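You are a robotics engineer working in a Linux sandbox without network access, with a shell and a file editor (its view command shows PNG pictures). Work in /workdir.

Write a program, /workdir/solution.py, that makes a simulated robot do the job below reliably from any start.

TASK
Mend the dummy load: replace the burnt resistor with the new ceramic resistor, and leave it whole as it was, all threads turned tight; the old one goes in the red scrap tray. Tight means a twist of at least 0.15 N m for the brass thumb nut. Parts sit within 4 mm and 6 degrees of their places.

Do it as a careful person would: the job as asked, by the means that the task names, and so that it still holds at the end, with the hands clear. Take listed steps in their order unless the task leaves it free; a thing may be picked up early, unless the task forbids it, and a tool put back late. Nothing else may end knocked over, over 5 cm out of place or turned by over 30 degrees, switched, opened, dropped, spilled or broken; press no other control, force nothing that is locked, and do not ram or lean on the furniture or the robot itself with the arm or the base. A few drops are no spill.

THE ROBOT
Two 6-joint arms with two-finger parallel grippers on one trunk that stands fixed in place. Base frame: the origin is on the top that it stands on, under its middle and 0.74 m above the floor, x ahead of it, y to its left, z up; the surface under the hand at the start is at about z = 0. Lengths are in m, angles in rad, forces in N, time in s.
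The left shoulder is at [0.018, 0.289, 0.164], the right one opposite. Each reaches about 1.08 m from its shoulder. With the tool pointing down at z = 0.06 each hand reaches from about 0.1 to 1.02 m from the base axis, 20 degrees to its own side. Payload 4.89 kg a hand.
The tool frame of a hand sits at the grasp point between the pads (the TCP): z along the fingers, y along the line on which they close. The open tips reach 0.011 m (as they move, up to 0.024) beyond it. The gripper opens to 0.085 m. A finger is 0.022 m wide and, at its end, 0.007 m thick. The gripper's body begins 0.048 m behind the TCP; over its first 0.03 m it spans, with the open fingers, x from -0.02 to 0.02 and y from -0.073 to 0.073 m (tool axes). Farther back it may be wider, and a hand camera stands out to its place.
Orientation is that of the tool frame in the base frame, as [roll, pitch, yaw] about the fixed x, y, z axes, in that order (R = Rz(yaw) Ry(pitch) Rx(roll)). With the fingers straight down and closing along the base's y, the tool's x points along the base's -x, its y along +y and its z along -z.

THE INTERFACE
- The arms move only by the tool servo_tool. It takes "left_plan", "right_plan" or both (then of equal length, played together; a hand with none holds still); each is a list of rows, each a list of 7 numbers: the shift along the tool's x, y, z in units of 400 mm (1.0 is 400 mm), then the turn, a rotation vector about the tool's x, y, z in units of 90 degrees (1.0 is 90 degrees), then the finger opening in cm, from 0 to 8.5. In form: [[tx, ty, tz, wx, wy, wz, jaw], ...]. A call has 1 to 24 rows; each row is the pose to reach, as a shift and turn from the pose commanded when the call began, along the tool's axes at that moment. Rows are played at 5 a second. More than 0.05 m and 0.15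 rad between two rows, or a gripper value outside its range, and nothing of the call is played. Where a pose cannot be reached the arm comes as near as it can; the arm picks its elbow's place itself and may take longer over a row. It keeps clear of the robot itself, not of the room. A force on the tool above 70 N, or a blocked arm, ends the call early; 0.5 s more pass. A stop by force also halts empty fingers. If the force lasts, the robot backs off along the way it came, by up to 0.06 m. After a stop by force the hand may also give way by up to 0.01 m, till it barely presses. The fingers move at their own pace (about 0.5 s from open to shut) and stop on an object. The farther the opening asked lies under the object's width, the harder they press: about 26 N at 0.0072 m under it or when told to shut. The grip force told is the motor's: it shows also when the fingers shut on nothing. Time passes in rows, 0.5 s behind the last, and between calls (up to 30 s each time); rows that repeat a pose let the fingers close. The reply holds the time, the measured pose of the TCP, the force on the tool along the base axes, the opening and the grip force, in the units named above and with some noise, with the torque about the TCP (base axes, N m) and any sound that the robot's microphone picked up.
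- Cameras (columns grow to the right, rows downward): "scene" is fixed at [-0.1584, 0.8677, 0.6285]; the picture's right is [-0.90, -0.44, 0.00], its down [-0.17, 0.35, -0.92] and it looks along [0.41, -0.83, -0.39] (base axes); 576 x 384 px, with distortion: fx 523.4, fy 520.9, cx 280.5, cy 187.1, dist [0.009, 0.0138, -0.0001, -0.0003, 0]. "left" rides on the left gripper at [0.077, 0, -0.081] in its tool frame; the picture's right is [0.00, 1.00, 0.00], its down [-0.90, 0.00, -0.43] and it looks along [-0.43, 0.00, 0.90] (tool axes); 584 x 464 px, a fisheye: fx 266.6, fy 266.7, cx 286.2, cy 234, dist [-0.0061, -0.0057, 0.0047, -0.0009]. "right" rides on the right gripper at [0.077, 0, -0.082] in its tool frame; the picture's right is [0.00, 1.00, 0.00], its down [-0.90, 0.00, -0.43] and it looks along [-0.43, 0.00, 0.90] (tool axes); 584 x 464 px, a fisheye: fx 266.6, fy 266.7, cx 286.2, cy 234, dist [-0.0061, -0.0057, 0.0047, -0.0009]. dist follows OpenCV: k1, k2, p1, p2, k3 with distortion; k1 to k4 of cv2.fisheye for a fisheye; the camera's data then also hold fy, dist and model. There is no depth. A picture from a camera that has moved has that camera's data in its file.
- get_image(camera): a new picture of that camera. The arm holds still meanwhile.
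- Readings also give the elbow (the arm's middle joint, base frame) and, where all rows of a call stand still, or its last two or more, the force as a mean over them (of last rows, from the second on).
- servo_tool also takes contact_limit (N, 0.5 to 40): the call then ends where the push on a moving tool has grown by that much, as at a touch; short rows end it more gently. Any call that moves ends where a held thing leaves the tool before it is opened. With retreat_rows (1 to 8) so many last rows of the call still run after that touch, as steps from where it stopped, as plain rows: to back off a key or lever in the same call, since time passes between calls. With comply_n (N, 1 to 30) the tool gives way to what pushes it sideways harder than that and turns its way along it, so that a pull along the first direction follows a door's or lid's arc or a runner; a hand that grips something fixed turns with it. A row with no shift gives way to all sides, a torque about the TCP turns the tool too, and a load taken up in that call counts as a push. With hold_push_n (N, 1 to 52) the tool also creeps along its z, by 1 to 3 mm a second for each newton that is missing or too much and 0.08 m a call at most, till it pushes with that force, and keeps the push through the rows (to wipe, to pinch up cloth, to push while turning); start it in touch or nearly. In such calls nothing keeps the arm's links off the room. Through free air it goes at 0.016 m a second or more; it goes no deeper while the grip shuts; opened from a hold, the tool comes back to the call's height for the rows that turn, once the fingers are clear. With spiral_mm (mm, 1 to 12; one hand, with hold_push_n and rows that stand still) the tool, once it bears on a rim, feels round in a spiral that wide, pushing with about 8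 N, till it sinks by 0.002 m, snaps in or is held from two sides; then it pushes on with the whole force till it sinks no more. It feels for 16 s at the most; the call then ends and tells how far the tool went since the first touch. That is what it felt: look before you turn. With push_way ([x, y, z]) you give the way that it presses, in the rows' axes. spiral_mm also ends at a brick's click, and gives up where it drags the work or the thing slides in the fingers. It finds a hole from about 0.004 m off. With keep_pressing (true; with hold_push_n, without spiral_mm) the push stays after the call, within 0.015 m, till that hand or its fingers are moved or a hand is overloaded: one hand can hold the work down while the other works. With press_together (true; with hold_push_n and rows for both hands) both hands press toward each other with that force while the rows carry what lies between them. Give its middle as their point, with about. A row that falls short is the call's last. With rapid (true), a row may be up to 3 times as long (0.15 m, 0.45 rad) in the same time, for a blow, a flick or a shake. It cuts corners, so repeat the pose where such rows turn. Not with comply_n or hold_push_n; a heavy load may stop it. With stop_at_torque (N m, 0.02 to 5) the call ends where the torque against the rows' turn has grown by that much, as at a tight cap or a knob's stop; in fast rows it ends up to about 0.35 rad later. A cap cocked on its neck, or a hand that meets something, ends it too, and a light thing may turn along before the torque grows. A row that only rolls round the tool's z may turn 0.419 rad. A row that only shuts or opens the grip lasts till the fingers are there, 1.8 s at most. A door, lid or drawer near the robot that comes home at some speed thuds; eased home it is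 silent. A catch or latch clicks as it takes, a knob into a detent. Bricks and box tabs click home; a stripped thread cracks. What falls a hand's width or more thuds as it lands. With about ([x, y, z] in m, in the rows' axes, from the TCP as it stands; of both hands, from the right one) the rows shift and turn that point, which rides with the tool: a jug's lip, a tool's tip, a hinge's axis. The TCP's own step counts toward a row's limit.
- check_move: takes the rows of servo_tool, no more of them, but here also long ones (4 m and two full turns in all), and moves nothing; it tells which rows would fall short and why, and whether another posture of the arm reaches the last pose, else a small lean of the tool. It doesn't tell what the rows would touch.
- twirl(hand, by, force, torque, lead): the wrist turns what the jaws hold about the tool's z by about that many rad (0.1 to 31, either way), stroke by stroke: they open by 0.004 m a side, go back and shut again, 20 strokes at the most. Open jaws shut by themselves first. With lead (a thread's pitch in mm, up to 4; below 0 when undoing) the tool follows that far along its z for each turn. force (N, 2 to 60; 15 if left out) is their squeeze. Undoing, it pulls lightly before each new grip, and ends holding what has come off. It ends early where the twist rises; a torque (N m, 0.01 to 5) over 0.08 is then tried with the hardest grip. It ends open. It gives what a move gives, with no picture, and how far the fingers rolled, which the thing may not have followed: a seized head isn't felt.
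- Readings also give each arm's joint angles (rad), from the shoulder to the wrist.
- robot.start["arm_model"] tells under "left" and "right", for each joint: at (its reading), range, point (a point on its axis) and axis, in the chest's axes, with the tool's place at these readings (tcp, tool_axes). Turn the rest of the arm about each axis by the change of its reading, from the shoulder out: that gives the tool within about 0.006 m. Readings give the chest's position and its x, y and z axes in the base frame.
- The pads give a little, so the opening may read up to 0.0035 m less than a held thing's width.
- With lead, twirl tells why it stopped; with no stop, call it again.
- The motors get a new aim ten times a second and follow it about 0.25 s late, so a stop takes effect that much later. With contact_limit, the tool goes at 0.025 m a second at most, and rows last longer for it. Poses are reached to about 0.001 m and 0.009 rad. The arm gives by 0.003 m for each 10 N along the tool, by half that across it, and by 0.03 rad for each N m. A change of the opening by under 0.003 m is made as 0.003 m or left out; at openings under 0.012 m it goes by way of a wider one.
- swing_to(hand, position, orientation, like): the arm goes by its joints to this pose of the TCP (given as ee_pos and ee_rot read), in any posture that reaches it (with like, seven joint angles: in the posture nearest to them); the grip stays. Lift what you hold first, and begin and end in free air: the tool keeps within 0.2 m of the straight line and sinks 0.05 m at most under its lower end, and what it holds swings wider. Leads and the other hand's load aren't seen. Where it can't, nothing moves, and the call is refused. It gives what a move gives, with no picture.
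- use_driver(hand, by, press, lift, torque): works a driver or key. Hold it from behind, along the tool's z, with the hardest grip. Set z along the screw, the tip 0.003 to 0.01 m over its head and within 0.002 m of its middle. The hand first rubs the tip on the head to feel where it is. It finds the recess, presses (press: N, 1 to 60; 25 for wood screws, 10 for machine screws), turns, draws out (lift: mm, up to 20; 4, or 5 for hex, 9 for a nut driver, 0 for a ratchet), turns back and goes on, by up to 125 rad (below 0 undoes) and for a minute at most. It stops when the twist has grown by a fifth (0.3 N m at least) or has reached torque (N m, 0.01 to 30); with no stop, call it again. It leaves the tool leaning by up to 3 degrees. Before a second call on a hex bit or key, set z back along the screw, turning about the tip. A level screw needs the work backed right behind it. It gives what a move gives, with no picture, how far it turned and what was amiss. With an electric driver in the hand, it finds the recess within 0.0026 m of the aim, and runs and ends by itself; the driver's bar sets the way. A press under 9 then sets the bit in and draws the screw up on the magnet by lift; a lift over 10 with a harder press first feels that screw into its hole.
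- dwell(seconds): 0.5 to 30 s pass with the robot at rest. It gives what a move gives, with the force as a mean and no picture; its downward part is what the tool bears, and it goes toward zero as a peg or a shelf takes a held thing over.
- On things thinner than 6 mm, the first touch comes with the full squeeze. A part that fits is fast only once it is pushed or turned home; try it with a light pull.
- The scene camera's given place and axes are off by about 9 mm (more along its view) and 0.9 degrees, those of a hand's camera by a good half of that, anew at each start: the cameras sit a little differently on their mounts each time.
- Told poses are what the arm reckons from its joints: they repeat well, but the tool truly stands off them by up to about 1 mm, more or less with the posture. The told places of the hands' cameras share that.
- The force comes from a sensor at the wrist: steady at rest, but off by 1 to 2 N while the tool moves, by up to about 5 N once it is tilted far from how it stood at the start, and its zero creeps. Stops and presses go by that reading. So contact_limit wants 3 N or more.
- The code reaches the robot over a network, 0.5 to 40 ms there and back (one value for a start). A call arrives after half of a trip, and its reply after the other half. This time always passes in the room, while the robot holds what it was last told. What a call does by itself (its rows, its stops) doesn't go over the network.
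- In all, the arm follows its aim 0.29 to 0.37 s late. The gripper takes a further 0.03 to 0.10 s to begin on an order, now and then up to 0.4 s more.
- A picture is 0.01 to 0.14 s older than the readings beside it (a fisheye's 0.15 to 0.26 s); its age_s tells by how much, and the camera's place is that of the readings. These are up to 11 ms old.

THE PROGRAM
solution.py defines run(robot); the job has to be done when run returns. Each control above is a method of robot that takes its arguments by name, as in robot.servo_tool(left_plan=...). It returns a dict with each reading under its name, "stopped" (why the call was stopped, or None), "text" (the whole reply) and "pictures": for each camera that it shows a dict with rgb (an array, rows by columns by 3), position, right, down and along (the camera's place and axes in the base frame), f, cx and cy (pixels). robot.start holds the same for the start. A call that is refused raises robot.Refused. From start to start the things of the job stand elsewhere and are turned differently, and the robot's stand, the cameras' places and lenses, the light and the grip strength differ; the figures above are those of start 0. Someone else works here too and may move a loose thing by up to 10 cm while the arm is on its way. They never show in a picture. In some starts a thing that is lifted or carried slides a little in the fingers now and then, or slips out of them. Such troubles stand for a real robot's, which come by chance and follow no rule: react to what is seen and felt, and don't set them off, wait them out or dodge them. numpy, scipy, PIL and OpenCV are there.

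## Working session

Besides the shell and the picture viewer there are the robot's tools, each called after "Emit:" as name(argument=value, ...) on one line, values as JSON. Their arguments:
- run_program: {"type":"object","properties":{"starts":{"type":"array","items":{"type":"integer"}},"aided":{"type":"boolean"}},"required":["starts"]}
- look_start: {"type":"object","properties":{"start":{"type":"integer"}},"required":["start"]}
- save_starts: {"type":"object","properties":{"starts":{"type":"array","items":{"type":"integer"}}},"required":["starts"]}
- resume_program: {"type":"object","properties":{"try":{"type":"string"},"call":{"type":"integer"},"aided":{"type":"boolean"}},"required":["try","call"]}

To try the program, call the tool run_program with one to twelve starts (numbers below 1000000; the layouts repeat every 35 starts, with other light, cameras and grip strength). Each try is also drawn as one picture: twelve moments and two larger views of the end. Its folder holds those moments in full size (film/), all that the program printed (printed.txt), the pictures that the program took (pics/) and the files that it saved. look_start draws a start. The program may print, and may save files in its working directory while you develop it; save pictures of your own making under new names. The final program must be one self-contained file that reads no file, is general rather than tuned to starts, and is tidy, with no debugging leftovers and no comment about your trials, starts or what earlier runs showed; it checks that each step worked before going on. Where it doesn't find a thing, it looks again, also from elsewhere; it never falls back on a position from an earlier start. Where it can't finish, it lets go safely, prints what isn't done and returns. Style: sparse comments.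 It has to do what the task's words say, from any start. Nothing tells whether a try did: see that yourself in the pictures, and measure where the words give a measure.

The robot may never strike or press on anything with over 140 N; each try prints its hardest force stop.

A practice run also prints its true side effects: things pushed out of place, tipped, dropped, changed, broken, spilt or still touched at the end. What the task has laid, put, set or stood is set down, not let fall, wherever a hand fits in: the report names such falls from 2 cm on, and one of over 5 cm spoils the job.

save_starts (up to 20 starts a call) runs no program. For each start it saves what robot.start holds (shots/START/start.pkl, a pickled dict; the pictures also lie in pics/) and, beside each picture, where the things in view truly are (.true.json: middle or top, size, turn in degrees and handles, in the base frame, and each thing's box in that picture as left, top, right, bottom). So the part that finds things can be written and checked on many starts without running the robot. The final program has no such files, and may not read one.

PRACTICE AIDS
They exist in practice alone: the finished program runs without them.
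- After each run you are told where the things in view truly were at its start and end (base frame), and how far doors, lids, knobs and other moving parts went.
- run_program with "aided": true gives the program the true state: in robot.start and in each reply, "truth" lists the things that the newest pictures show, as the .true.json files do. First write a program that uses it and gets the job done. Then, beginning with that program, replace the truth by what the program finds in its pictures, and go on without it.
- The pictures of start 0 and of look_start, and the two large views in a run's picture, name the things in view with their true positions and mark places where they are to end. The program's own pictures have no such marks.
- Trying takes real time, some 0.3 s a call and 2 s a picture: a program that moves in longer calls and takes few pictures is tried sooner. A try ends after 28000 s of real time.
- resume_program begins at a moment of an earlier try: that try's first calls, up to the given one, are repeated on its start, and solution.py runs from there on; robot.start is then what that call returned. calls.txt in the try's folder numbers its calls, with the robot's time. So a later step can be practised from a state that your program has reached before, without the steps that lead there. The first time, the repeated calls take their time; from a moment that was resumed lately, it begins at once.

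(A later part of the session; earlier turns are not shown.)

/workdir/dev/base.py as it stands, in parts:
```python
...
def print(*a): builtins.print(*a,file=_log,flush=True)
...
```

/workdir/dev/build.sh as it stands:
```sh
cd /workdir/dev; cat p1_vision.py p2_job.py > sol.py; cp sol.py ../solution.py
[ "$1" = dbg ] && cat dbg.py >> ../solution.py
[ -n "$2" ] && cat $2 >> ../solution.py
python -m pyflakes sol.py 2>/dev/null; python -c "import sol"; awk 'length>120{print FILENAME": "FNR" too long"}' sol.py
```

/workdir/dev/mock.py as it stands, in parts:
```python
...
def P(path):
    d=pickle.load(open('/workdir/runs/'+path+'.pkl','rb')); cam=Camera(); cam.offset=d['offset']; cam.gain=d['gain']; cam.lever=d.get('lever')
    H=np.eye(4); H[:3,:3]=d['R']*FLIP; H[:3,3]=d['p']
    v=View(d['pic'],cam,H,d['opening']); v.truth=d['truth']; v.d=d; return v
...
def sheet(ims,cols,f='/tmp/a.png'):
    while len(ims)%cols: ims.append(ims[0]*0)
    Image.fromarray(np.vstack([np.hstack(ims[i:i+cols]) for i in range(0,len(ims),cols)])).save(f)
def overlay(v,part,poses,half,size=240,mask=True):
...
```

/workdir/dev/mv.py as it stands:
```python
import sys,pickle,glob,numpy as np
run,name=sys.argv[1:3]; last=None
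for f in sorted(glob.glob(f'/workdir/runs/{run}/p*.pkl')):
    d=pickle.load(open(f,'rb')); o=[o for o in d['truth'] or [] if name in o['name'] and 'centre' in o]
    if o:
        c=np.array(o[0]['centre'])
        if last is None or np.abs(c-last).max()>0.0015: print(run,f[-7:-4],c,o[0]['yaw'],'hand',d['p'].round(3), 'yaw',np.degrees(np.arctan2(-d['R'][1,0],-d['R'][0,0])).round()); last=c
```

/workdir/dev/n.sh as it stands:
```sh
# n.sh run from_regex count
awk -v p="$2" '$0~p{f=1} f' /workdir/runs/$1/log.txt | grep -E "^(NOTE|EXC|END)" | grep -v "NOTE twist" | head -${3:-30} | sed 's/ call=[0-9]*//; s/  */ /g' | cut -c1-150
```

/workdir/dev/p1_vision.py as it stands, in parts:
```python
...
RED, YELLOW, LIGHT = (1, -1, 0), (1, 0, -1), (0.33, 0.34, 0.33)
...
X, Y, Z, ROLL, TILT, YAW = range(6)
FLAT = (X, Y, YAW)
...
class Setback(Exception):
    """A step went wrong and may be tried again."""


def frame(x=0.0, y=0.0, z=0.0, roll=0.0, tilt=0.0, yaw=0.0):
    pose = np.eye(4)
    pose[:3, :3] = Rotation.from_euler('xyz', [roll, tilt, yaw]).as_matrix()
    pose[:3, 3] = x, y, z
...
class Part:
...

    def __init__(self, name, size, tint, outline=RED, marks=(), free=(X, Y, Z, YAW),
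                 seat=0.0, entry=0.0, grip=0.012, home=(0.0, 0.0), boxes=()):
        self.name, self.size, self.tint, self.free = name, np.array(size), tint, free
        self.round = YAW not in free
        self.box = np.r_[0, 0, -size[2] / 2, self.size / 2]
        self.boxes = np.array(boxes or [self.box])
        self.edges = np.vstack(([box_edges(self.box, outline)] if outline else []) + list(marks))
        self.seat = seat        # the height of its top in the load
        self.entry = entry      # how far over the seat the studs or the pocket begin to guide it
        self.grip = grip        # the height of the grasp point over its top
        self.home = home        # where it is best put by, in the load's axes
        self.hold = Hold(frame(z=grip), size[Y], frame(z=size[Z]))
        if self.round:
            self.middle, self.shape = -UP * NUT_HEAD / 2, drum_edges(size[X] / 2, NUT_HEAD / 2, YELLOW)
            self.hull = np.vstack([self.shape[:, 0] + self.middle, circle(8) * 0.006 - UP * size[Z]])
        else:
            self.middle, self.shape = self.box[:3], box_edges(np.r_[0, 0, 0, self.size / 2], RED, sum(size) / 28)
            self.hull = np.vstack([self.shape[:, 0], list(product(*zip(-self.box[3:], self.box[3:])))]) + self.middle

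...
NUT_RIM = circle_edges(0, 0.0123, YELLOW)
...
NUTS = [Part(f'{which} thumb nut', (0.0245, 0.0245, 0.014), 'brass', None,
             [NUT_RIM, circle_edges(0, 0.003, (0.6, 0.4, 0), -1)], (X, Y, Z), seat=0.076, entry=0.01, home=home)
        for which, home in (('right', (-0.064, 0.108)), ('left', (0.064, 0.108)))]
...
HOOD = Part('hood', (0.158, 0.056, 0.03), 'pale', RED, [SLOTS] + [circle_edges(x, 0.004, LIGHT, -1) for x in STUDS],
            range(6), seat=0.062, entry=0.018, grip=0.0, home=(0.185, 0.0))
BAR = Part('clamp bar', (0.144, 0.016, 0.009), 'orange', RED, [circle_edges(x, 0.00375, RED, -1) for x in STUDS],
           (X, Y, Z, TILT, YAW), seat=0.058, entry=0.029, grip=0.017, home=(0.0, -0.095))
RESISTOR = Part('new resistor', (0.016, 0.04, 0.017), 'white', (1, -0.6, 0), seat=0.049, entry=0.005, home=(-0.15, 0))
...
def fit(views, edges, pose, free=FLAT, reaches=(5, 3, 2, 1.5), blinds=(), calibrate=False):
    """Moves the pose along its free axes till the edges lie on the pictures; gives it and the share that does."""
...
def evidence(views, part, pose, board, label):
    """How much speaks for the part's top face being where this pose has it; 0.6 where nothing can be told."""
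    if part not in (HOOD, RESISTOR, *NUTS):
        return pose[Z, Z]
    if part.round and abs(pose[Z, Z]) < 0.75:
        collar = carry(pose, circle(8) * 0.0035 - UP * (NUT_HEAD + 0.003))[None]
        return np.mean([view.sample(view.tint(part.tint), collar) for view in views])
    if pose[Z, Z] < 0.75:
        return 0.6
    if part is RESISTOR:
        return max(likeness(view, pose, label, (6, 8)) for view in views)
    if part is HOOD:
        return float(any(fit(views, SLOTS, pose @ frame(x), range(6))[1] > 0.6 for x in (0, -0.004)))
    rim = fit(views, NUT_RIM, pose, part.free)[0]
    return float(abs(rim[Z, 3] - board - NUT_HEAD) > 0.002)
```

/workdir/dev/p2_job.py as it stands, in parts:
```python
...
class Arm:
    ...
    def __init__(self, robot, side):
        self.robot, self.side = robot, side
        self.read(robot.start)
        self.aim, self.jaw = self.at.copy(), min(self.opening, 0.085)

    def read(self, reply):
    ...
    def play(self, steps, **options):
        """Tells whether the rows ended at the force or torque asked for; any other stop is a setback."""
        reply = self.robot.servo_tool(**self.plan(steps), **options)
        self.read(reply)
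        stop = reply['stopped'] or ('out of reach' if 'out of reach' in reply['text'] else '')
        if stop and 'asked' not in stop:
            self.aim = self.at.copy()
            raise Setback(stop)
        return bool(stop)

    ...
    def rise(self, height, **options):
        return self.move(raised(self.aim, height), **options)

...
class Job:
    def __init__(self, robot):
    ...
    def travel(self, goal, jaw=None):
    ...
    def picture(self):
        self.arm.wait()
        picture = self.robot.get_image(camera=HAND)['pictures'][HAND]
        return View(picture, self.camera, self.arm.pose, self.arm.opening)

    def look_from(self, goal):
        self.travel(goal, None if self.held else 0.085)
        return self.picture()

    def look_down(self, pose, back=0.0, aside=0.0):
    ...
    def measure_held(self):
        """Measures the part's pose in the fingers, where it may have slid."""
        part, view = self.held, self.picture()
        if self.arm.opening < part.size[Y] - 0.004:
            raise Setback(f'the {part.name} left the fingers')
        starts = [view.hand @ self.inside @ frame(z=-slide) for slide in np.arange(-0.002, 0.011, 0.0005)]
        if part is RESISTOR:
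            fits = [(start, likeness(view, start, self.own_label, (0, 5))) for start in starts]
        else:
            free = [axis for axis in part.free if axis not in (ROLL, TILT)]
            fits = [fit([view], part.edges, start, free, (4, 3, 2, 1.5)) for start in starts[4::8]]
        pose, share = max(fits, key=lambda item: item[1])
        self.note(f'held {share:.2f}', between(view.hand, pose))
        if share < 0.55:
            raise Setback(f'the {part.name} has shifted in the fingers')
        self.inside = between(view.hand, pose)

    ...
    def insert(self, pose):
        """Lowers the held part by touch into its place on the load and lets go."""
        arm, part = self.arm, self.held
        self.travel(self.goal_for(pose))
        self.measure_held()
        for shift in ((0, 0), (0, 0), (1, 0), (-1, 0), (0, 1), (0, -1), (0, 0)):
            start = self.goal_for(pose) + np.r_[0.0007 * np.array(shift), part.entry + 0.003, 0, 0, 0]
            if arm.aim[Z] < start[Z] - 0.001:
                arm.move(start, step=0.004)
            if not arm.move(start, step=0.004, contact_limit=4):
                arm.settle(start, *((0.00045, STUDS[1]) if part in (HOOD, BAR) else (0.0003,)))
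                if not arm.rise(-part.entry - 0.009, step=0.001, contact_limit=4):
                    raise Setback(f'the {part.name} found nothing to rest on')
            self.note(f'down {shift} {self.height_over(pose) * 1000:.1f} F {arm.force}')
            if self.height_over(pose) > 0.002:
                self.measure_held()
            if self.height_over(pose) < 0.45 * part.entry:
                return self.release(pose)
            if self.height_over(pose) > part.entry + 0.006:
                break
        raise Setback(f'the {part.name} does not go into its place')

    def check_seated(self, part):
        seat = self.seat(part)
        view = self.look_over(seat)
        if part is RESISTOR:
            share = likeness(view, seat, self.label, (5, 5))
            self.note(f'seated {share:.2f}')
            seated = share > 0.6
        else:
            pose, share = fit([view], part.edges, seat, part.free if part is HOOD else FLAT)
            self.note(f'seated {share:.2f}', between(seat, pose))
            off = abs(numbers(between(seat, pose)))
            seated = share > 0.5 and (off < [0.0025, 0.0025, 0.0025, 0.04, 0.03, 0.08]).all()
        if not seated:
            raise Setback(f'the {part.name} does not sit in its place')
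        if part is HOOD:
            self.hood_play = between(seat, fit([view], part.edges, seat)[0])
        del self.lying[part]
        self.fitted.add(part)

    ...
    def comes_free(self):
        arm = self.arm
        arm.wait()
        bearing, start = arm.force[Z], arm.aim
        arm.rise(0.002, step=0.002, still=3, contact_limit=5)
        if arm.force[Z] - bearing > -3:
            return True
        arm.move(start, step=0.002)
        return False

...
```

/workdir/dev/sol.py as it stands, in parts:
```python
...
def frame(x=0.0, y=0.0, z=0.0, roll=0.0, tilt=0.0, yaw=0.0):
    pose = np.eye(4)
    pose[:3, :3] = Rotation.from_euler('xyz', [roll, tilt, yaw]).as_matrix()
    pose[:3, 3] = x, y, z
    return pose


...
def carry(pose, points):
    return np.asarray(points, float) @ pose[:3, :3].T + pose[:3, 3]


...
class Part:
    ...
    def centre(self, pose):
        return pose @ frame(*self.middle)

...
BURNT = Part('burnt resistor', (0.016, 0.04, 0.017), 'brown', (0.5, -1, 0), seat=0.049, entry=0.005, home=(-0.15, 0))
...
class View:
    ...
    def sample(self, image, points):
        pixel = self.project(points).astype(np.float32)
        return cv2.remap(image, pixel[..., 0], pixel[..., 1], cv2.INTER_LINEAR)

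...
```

```bash
cd /workdir/dev; python - <<'E'
def rep(a,b):
    global s
    assert s.count(a)==1,(s.count(a),a)
    s=s.replace(a,b)
s=open('p1_vision.py').read()
rep('''    def __init__(self, name, size, tint, outline=RED, marks=(), free=(X, Y, Z, YAW),
                 seat=0.0, entry=0.0, grip=0.012, home=(0.0, 0.0), boxes=()):
        self.name, self.size, self.tint, self.free = name, np.array(size), tint, free
        self.round = YAW not in free
''','''    def __init__(self, name, size, tint, outline=RED, marks=(), free=(),
                 seat=0.0, entry=0.0, grip=0.012, home=(0.0, 0.0), boxes=()):
        self.name, self.size, self.tint, self.round = name, np.array(size), tint, outline is None
        self.free = free        # the axes on which one picture tells its place in the fingers
''')
rep("(0.6, 0.4, 0), -1)], (X, Y, Z), seat","(0.6, 0.4, 0), -1)], (Y, Z), seat")
rep("range(6), seat=0.062","(X, Y, Z, YAW), seat=0.062")
rep("(X, Y, Z, TILT, YAW), seat=0.058","(Y, Z, YAW), seat=0.058")
rep("rim = fit(views, NUT_RIM, pose, part.free)[0]","rim = fit(views, NUT_RIM, pose, (X, Y, Z))[0]")
rep('''    """A step went wrong and may be tried again."""
''','''    """A step went wrong and may be tried again."""


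class OutOfReach(Setback):
    """The arm fell short of its goal."""
''')
open('p1_vision.py','w').write(s)
s=open('p2_job.py').read()
rep('''            free = [axis for axis in part.free if axis not in (ROLL, TILT)]
            fits = [fit([view], part.edges, start, free, (4, 3, 2, 1.5)) for start in starts[4::8]]
''','''            fits = [fit([view], part.edges, start, part.free, (4, 3, 2, 1.5)) for start in starts[4::8]]
''')
rep("part.free if part is HOOD else FLAT)","range(6) if part is HOOD else FLAT)")
rep("if not arm.rise(-part.entry - 0.009, step=0.001","if not arm.rise(-part.entry - 0.015, step=0.001")
rep("((0, 0), (0, 0), (1, 0), (-1, 0), (0, 1), (0, -1), (0, 0))","((0, 0), (0, 0), (1, 0), (-1, 0), (0, 1), (0, -1), (1, 1), (-1, -1), (0, 2), (0, -2))")
rep('''        stop = reply['stopped'] or ('out of reach' if 'out of reach' in reply['text'] else '')
        if stop and 'asked' not in stop:
            self.aim = self.at.copy()
            raise Setback(stop)
''','''        stop = reply['stopped'] or ''
        if 'asked' not in stop and (stop or 'out of reach' in reply['text']):
            self.aim = self.at.copy()
            raise Setback(stop) if stop else OutOfReach('a place is out of reach')
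''')
rep('''        self.travel(goal, None if self.held else 0.085)
        return self.picture()
''','''        with suppress(OutOfReach):
            self.travel(goal, None if self.held else 0.085)
        return self.picture()
''')
rep('''        arm.rise(0.002, step=0.002, still=3, contact_limit=5)
        if arm.force[Z] - bearing > -3:
''','''        if not arm.rise(0.002, step=0.002, still=3, contact_limit=5) and arm.force[Z] - bearing > -3:
''')
open('p2_job.py','w').write(s)
E
sh build.sh dbg drops.py; cd ..; for s in 3 9 21 25 33 10; do echo "== $s"; grep -E "^NOTE (DROP|rearr|  to|drag|located)|^EXC" runs/028_start$s/log.txt | grep -v "scrap tray" | awk '/DROP|left the tool/{n=7} n-->0' | sed 's/ call=[0-9]*//; s/t=[0-9]* //; s/  */ /g; s/^NOTE //' | cut -c1-100 | grep -vE "on purpose"; done | head -90
```

```text
== 3
DROP left thumb nut 0.99 False [0.18 0.14 0.13]
located left thumb nut 0.66 pic=17 [ 177.9 143.5 24.3 0. 0. -129.8]
located left thumb nut 0.69 pic=22 [177.8 143.4 14.5 180. 0. -33.4]
DROP burnt resistor 0.96 False [0.2 0.04 0.09]
located burnt resistor 0.37 pic=44 [204. 41.7 26.9 0. 0. 91.4]
located burnt resistor -0.03 pic=48 [281.4 121.7 51.9 -88.7 -90. 0. ]
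located burnt resistor 0.16 pic=55 [280.7 108.9 50.9 -90.2 -90. 0. ]
rearrange spare 0.012 width 0.016 pic=59 [204. 41.7 34.8 0. 0. 1.4]
to pic=59 [280.5 -72.1 34.8 0. 0. 90.2]
DROP burnt resistor 0.02 True [ 0.28 -0.07 0.07]
located burnt resistor 0.42 pic=94 [249.4 -74.3 24. 0. 0. 10.5]
rearrange spare 0.012 width 0.016 pic=95 [248.6 -70.4 34.8 0. 0. -79.5]
to pic=95 [296.5 -76.1 34.8 0. 0. 90.2]
located burnt resistor 0.44 pic=100 [ 296.3 -71.9 6.8 180. 0. -179.7]
located new resistor 0.66 pic=112 [369.9 14.7 20.8 -65.8 90. 0. ]
EXC Setback stopped in row 4 (right hand): the held thing left the tool; the commanded pose is now t
located hood 0.62 pic=142 [278.6 264.8 39.4 0. 0. 31. ]
located right thumb nut 0.61 pic=150 [ 175.6 15.9 24.3 0. 0. -138.7]
located left thumb nut 0.67 pic=161 [177.8 143.5 24.5 0. 0. -27.9]
== 9
DROP burnt resistor 0.93 True [0.26 0.14 0.09]
located burnt resistor 0.27 pic=33 [257.3 128.5 7.3 180. 0. 95.3]
located burnt resistor -0.05 pic=37 [339.4 178.8 19.6 89.4 -90. 0. ]
located burnt resistor 0.01 pic=43 [ 295.7 477.1 12.8 -180. 0. -90.4]
rearrange spare 0.012 width 0.016 pic=45 [257.3 128.5 35.1 -0. 0. 5.3]
to pic=45 [330.4 27.9 35.1 0. 0. 90. ]
DROP burnt resistor -0.18 False [0.26 0.13 0.05]
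located burnt resistor 0.24 pic=57 [ 331.4 28.4 7. -180. 0. 180. ]
located burnt resistor -0.06 pic=61 [346.6 176.4 27. 90. 0. -4.3]
located burnt resistor 0.10 pic=68 [332.1 192.2 50.7 89.8 90. 0. ]
located new resistor 0.63 pic=82 [372.1 -34.9 28.2 0. 0. 96.5]
located clamp bar 0.74 pic=91 [425.9 179.9 10. 180. 0. -89.8]
== 21
DROP new resistor 0.08 False [ 0.41 -0.02 0.08]
located new resistor 0.55 pic=41 [ 408.3 -22.7 11.7 -180. 0. -157.6]
DROP new resistor -0.01 False [ 0.41 -0.02 0.07]
located new resistor 0.53 pic=48 [ 408. -22.6 11.7 -180. 0. -159.8]
DROP new resistor -0.22 False [ 0.41 -0.02 0.04]
located new resistor 0.57 pic=56 [ 328.6 -171.5 11.4 180. 0. 89. ]
located clamp bar 0.64 pic=65 [ 425.1 -132.8 10.2 -180. 0. -90.7]
located hood 0.57 pic=75 [330.3 164.5 39.4 0. 0. -30.8]
located right thumb nut 0.63 pic=83 [224.9 -83. 24.5 0. 0. 60.9]
EXC Setback the right thumb nut does not go into its place
== 25
DROP burnt resistor 0.58 True [0.23 0.04 0.09]
located burnt resistor 0.49 pic=34 [ 187.3 42.6 7.9 -180. 0. 92.4]
located new resistor 0.64 pic=46 [388.3 -79.5 20.6 23.5 -90. 0. ]
located clamp bar 0.67 pic=55 [376.4 79. 18.7 0. 0. -90.6]
DROP clamp bar -0.02 False [0.38 0.08 0.12]
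located clamp bar 0.64 pic=61 [376.2 79.1 18.9 0. 0. 89.1]
EXC Setback the clamp bar found nothing to rest on
located clamp bar 0.68 pic=69 [375.2 -42.2 18.5 0. 0. -90.7]
DROP clamp bar 0.05 False [ 0.37 -0.04 0.13]
located clamp bar 0.60 pic=75 [370.8 -36.4 9.4 180. 0. 88.3]
EXC Setback the clamp bar found nothing to rest on
located clamp bar 0.66 pic=83 [375.2 -42.4 19.1 0. 0. 89.3]
located hood 0.57 pic=93 [ 281.3 263.4 39.4 0. 0. -150.5]
located right thumb nut 0.63 pic=101 [176.2 15.6 14.3 180. 0. 107.4]
== 33
DROP right thumb nut -0.13 False [0.28 0.02 0.12]
located right thumb nut 0.71 pic=17 [279.7 15.1 82.6 180. 0. -87.2]
EXC Setback the right thumb nut does not come off
located right thumb nut 0.71 pic=24 [ 279.7 14.8 92.6 0. 0. -131.6]
EXC Setback stopped in row 6 (right hand): the held thing left the tool; the commanded pose is now t
located right thumb nut 0.72 pic=31 [279.5 14.9 92.5 0. 0. -1.1]
EXC Setback the right thumb nut does not come off
located right thumb nut 0.70 pic=38 [279.4 14.8 82.6 180. 0. 13.8]
DROP left thumb nut 0.45 False [0.23 0.14 0.13]
located left thumb nut 0.37 pic=47 [237.6 141.3 52.1 70.5 -90. 0. ]
located left thumb nut 0.22 pic=51 [292.7 444.8 10.9 -90. 0. -4.7]
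located left thumb nut 0.46 pic=56 [237.5 141.9 51.3 65.2 -90. 0. ]
located left thumb nut 0.38 pic=61 [240.8 150.6 52.2 90. 0. 160.5]
located left thumb nut 0.20 pic=65 [291.4 435.3 11. -90. 0. 172.7]
DROP new resistor 0.37 True [0.36 0.11 0.08]
located new resistor 0.60 pic=113 [352.4 112.5 20.4 172.5 -90. 0. ]
rearrange spare 0.012 width 0.04 pic=114 [351.2 112.8 34.6 0. 0. 172.3]
to pic=114 [280.1 -71.4 34.6 0. 0. 90. ]
located new resistor 0.67 pic=120 [280. -63.9 11.8 180. 0. -89.7]
located clamp bar 0.74 pic=129 [376.3 39.9 20. 0. 0. -90. ]
EXC Setback stopped in row 4 (right hand): the held thing left the tool; the commanded pose is now t
located hood 0.67 pic=143 [280.9 264. 40.5 0. 0. 151. ]
located right thumb nut 0.71 pic=151 [176.2 16.1 25.5 0. 0. -94.5]
located left thumb nut 0.74 pic=159 [ 176.4 240.2 15.7 180. 0. -151.7]
== 10
DROP right thumb nut 0.32 False [0.31 0.07 0.13]
located right thumb nut 0.69 pic=65 [309.2 65.5 14.7 180. 0. -72.9]
DROP right thumb nut 0.03 False [0.31 0.07 0.13]
located right thumb nut 0.70 pic=71 [ 315.9 21.8 14.2 -180. 0. 128.8]
located left thumb nut 0.70 pic=79 [275.6 192.7 14.2 180. 0. 135.1]
```

```bash
cd /workdir; sed -i 's/>0.0015/>float(sys.argv[3])/' dev/mv.py; python dev/mv.py 028_start21 finned 0.0005 | cut -c13-50; grep -E "STEP (start|tight|check)" runs/028_start21/log.txt | cut -c6-70; cd dev; python - <<'E'
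from mock import *
ims=[]
for run,pics,true in (('028_start9',(30,31,32,33),frame(.2573,.1285,.0268,yaw=np.radians(95.3))),('028_start9',(54,55,56,57),frame(.3314,.0284,.0268))):
    vs=[P(f'{run}/p{k:03d}') for k in pics]
    ims+=[overlay(v,BURNT,[true],0.03) for v in vs]
    for v in vs:
        c=BURNT.centre(true); eye=carry(np.linalg.inv(c),v.eye)
        pts=[[0,.012,.0085],np.sign(eye)*[.008,0,0],np.sign(eye)*[0,.02,0],-np.sign(eye)*[.016,0,0]]
        print(*[v.sample(v.smooth,carry(c,p)[None,None])[0,0].round().astype(int) for p in pts])
sheet(ims,4)
E
```

```text
001 [ 0.33  -0.029  0.049] -90.0 hand 
010 [ 0.329 -0.029  0.049] -90.0 hand 
102 [ 0.327 -0.03   0.049] -91.0 hand 
112 [ 0.326 -0.03   0.049] -91.0 hand 
STEP start_nut right thumb nut t=668 call=529 pic=77 
STEP start_nut left thumb nut t=822 call=680 pic=102 
STEP tighten right thumb nut t=867 call=729 pic=110 
STEP tighten left thumb nut t=960 call=779 pic=111 
STEP check_result t=1066 call=836 pic=112 
[60 54 54] [32 38 35] [26 24 15] [58 82 71]
[56 51 50] [7 8 7] [78 70 60] [54 79 67]
[78 70 70] [28 30 28] [83 84 89] [ 74 103  90]
[44 38 38] [38 43 41] [81 68 60] [32 49 42]
[71 65 65] [22 21 20] [54 59 49] [ 71 104  89]
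[70 63 63] [62 71 66] [17 22 13] [55 79 66]
[86 77 78] [15 18 16] [91 89 75] [ 90 125 109]
[36 33 33] [46 50 46] [66 59 50] [27 42 34]
```

View /tmp/a.png

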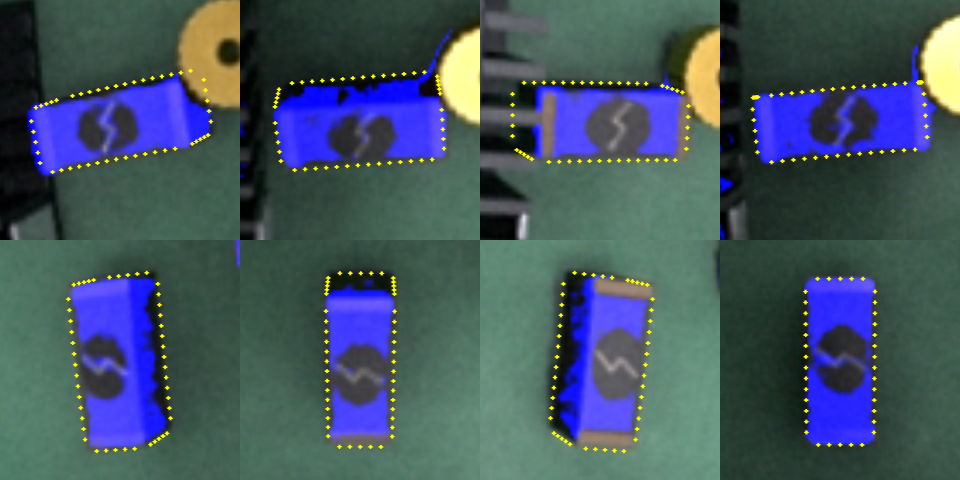

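```bash
cd /workdir && ls && ls dev runs | head -80 && wc -l dev/p1_vision.py dev/p2_job.py && cat dev/build.sh dev/drops.py dev/dbg.py
```

```text
dev
pics
runs
shots
solution.py
start0
summ.py
dev:
base.py
build.sh
cam.py
cam0.pkl
cam1.pkl
cam21.pkl
cam34.pkl
cam4.pkl
cam7.pkl
dbg.py
drops.py
ds.py
e1.py
e2.py
e3.py
e4.py
ex.py
fp.py
held.py
ih.py
lg.py
loc.py
loc2.py
mock.py
mont.py
mv.py
n.sh
off0.npy
off1.npy
off21.npy
off34.npy
off4.npy
off7.npy
old_p1.py
old_p2.py
p1_vision.py
p2_job.py
pk.py
rep.py
s1.py
sol.py
t1.py
t2.py
t3.py
t4.py
t5.py
t6.py
t7.py
tr.py
v1.py
v2.py
v3.py
v4.py
vt.py

runs:
002_start1
004_start0
005_start0
006_start0
007_start0
008_start0
009_start0
009_start1
009_start21
009_start34
009_start4
009_start7
010_start0
011_start0
012_start0
013_start0
014_start0
014_start14
014_start21
015_start0
016_start0
017_start0
  543 dev/p1_vision.py
  946 dev/p2_job.py
 1489 total
cd /workdir/dev; cat p1_vision.py p2_job.py > sol.py; cp sol.py ../solution.py
[ "$1" = dbg ] && cat dbg.py >> ../solution.py
[ -n "$2" ] && cat $2 >> ../solution.py
python -m pyflakes sol.py 2>/dev/null; python -c "import sol"; awk 'length>120{print FILENAME": "FNR" too long"}' sol.py

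# ---- deliberate drops, to try the recovery
import warnings; warnings.simplefilter('ignore')
_rng = np.random.default_rng()
_travel = Job.travel
_state = dict(n=0, seen=set())
_P = {'right thumb nut': .25, 'left thumb nut': .25, 'hood': .25, 'clamp bar': .3, 'new resistor': .5, 'burnt resistor': .4}
def _trav(self, goal, jaw=None):
    part, arm = self.held, self.arm
    if part and self.carrying and _state['n'] < 3 and id(self.inside) not in _state['seen'] and np.linalg.norm((goal - arm.aim)[:2]) > 0.03:
        _state['seen'].add(id(self.inside)); _state.setdefault('keep', []).append(self.inside)
        if _rng.random() < _P[part.name]:
            _state['n'] += 1
            route = self.route(goal)
            f = _rng.uniform(-0.25, 1.0)
            if f < 0: arm.move(arm.aim + (1 + f / .25) * (route[0] - arm.aim) * (len(route) > 1), step=0.025)
            else:
                for p in route[:-1]: arm.move(p, step=0.025)
                arm.move(arm.aim + f * (route[-1] - arm.aim), step=0.025)
            tilted = f > 0 and part not in (HOOD, BAR) and _rng.random() < 0.5
            back = arm.aim.copy()
            if tilted:
                g = arm.aim.copy(); g[TILT] += _rng.uniform(0.3, 0.7); g[Z] += 0.01
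                if arm.reaches([g]): arm.move(g)
            arm.grip(arm.opening + 0.008); arm.move(back); arm.grip(0.0)
            L('NOTE DROP', part.name, round(f, 2), tilted, arm.at[:3].round(3))
            raise Setback('dropped on purpose')
    return _travel(self, goal, jaw)
Job.travel = _trav


# ---- debug wrapper
import pickle, builtins, traceback, time, warnings; warnings.simplefilter("ignore")
_log = open('log.txt', 'w')
np.set_printoptions(linewidth=200, suppress=True, precision=2)
def L(*a): builtins.print(*a, file=_log, flush=True)
def _mm(p): n = numbers(p); return np.r_[n[:3]*1000, np.degrees(n[3:])].round(1)
class _Spy:
    def __init__(s, robot): s._r = robot; s.n = 0; s.truth = None; s.t = 0
    def __getattr__(s, k):
        f = getattr(s._r, k)
        if k in ('start', 'Refused'): return f
        def g(**kw):
            r = f(**kw); s.n += 1; s.t = r.get('time_s', s.t)
            if k == 'get_image': s.truth = r.get('truth')
            elif k != 'check_move':
                extra = [l for l in r['text'].split('\n') if not l.startswith(('right_', 'left_', 'chest', 'time_s', 'right joints allow', 'left joints allow'))]
                plan = kw.get('right_plan')
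                L(f'  . {s.n} t={s.t:.0f}', k, len(plan) if plan else '', {a: b for a, b in kw.items() if 'plan' not in a} or '', np.array(r['right_ee_pos'])*1000, r['right_ee_rot'], 'F', r['right_ft_force'], 'M', r['right_moment'], 'op', r['right_opening'], r['right_gripper_force'], 'j7', r['right_joint angles'][6], '|'.join(extra).replace('changed by as much as was asked; the commanded pose now lies on the row', '~')[:200])
            return r
        return g
_picture, _fit, _run = Job.picture, fit, run
_count = [0]
def _pic(self):
    v = _picture(self); _count[0] += 1
    T = self.robot.truth
    pickle.dump(dict(pic=v.picture, p=v.hand[:3, 3], R=v.hand[:3, :3]*FLIP, opening=v.opening, truth=T, lever=self.camera.lever, lying={k.name: q for k, q in self.lying.items()}, fitted=[k.name for k in self.fitted], offset=self.camera.offset, gain=self.camera.gain, load=self.load, held=self.held and (self.held.name, self.inside)), open('p%03d.pkl' % _count[0], 'wb'))
    L('PIC', _count[0], [(o['name'][:9], o['centre'], o['yaw'], o['tilt']) for o in T or [] if 'centre' in o and not any(w in o['name'] for w in ('board', 'leaflet', 'duster'))])
    return v
Job.picture = _pic
def fit(views, edges, pose, *a, **k):
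    p, s = _fit(views, edges, pose, *a, **k); L('  fit', len(edges), _mm(pose), '->', _mm(p), round(float(s), 2), ('off', _mm(views[0].camera.offset)) if k.get('calibrate') else ''); return p, s
Job.note = lambda self, tag, pose=None: L('NOTE', tag, f't={self.robot.t:.0f} call={self.robot.n} pic={_count[0]}', _mm(pose) if pose is not None else '')
def _init(self, *a): Exception.__init__(self, *a); L('EXC', type(self).__name__, *a)
Setback.__init__ = _init
_persist = Job.persist
def _pers(self, step):
    self.note('STEP ' + getattr(step, '__name__', '') + ' '.join([getattr(getattr(step, 'func', 0), '__name__', '')] + [a.name for a in getattr(step, 'args', ())]))
    try: return _persist(self, step)
    except Exception: L(traceback.format_exc()); raise
Job.persist = _pers
def run(robot):
    spy = _Spy(robot)
    try: _run(spy)
    except Exception: L(traceback.format_exc()); print('CRASH', traceback.format_exc()[-120:])
    L('END', spy.t, spy.n, 'cpu', time.process_time())
```

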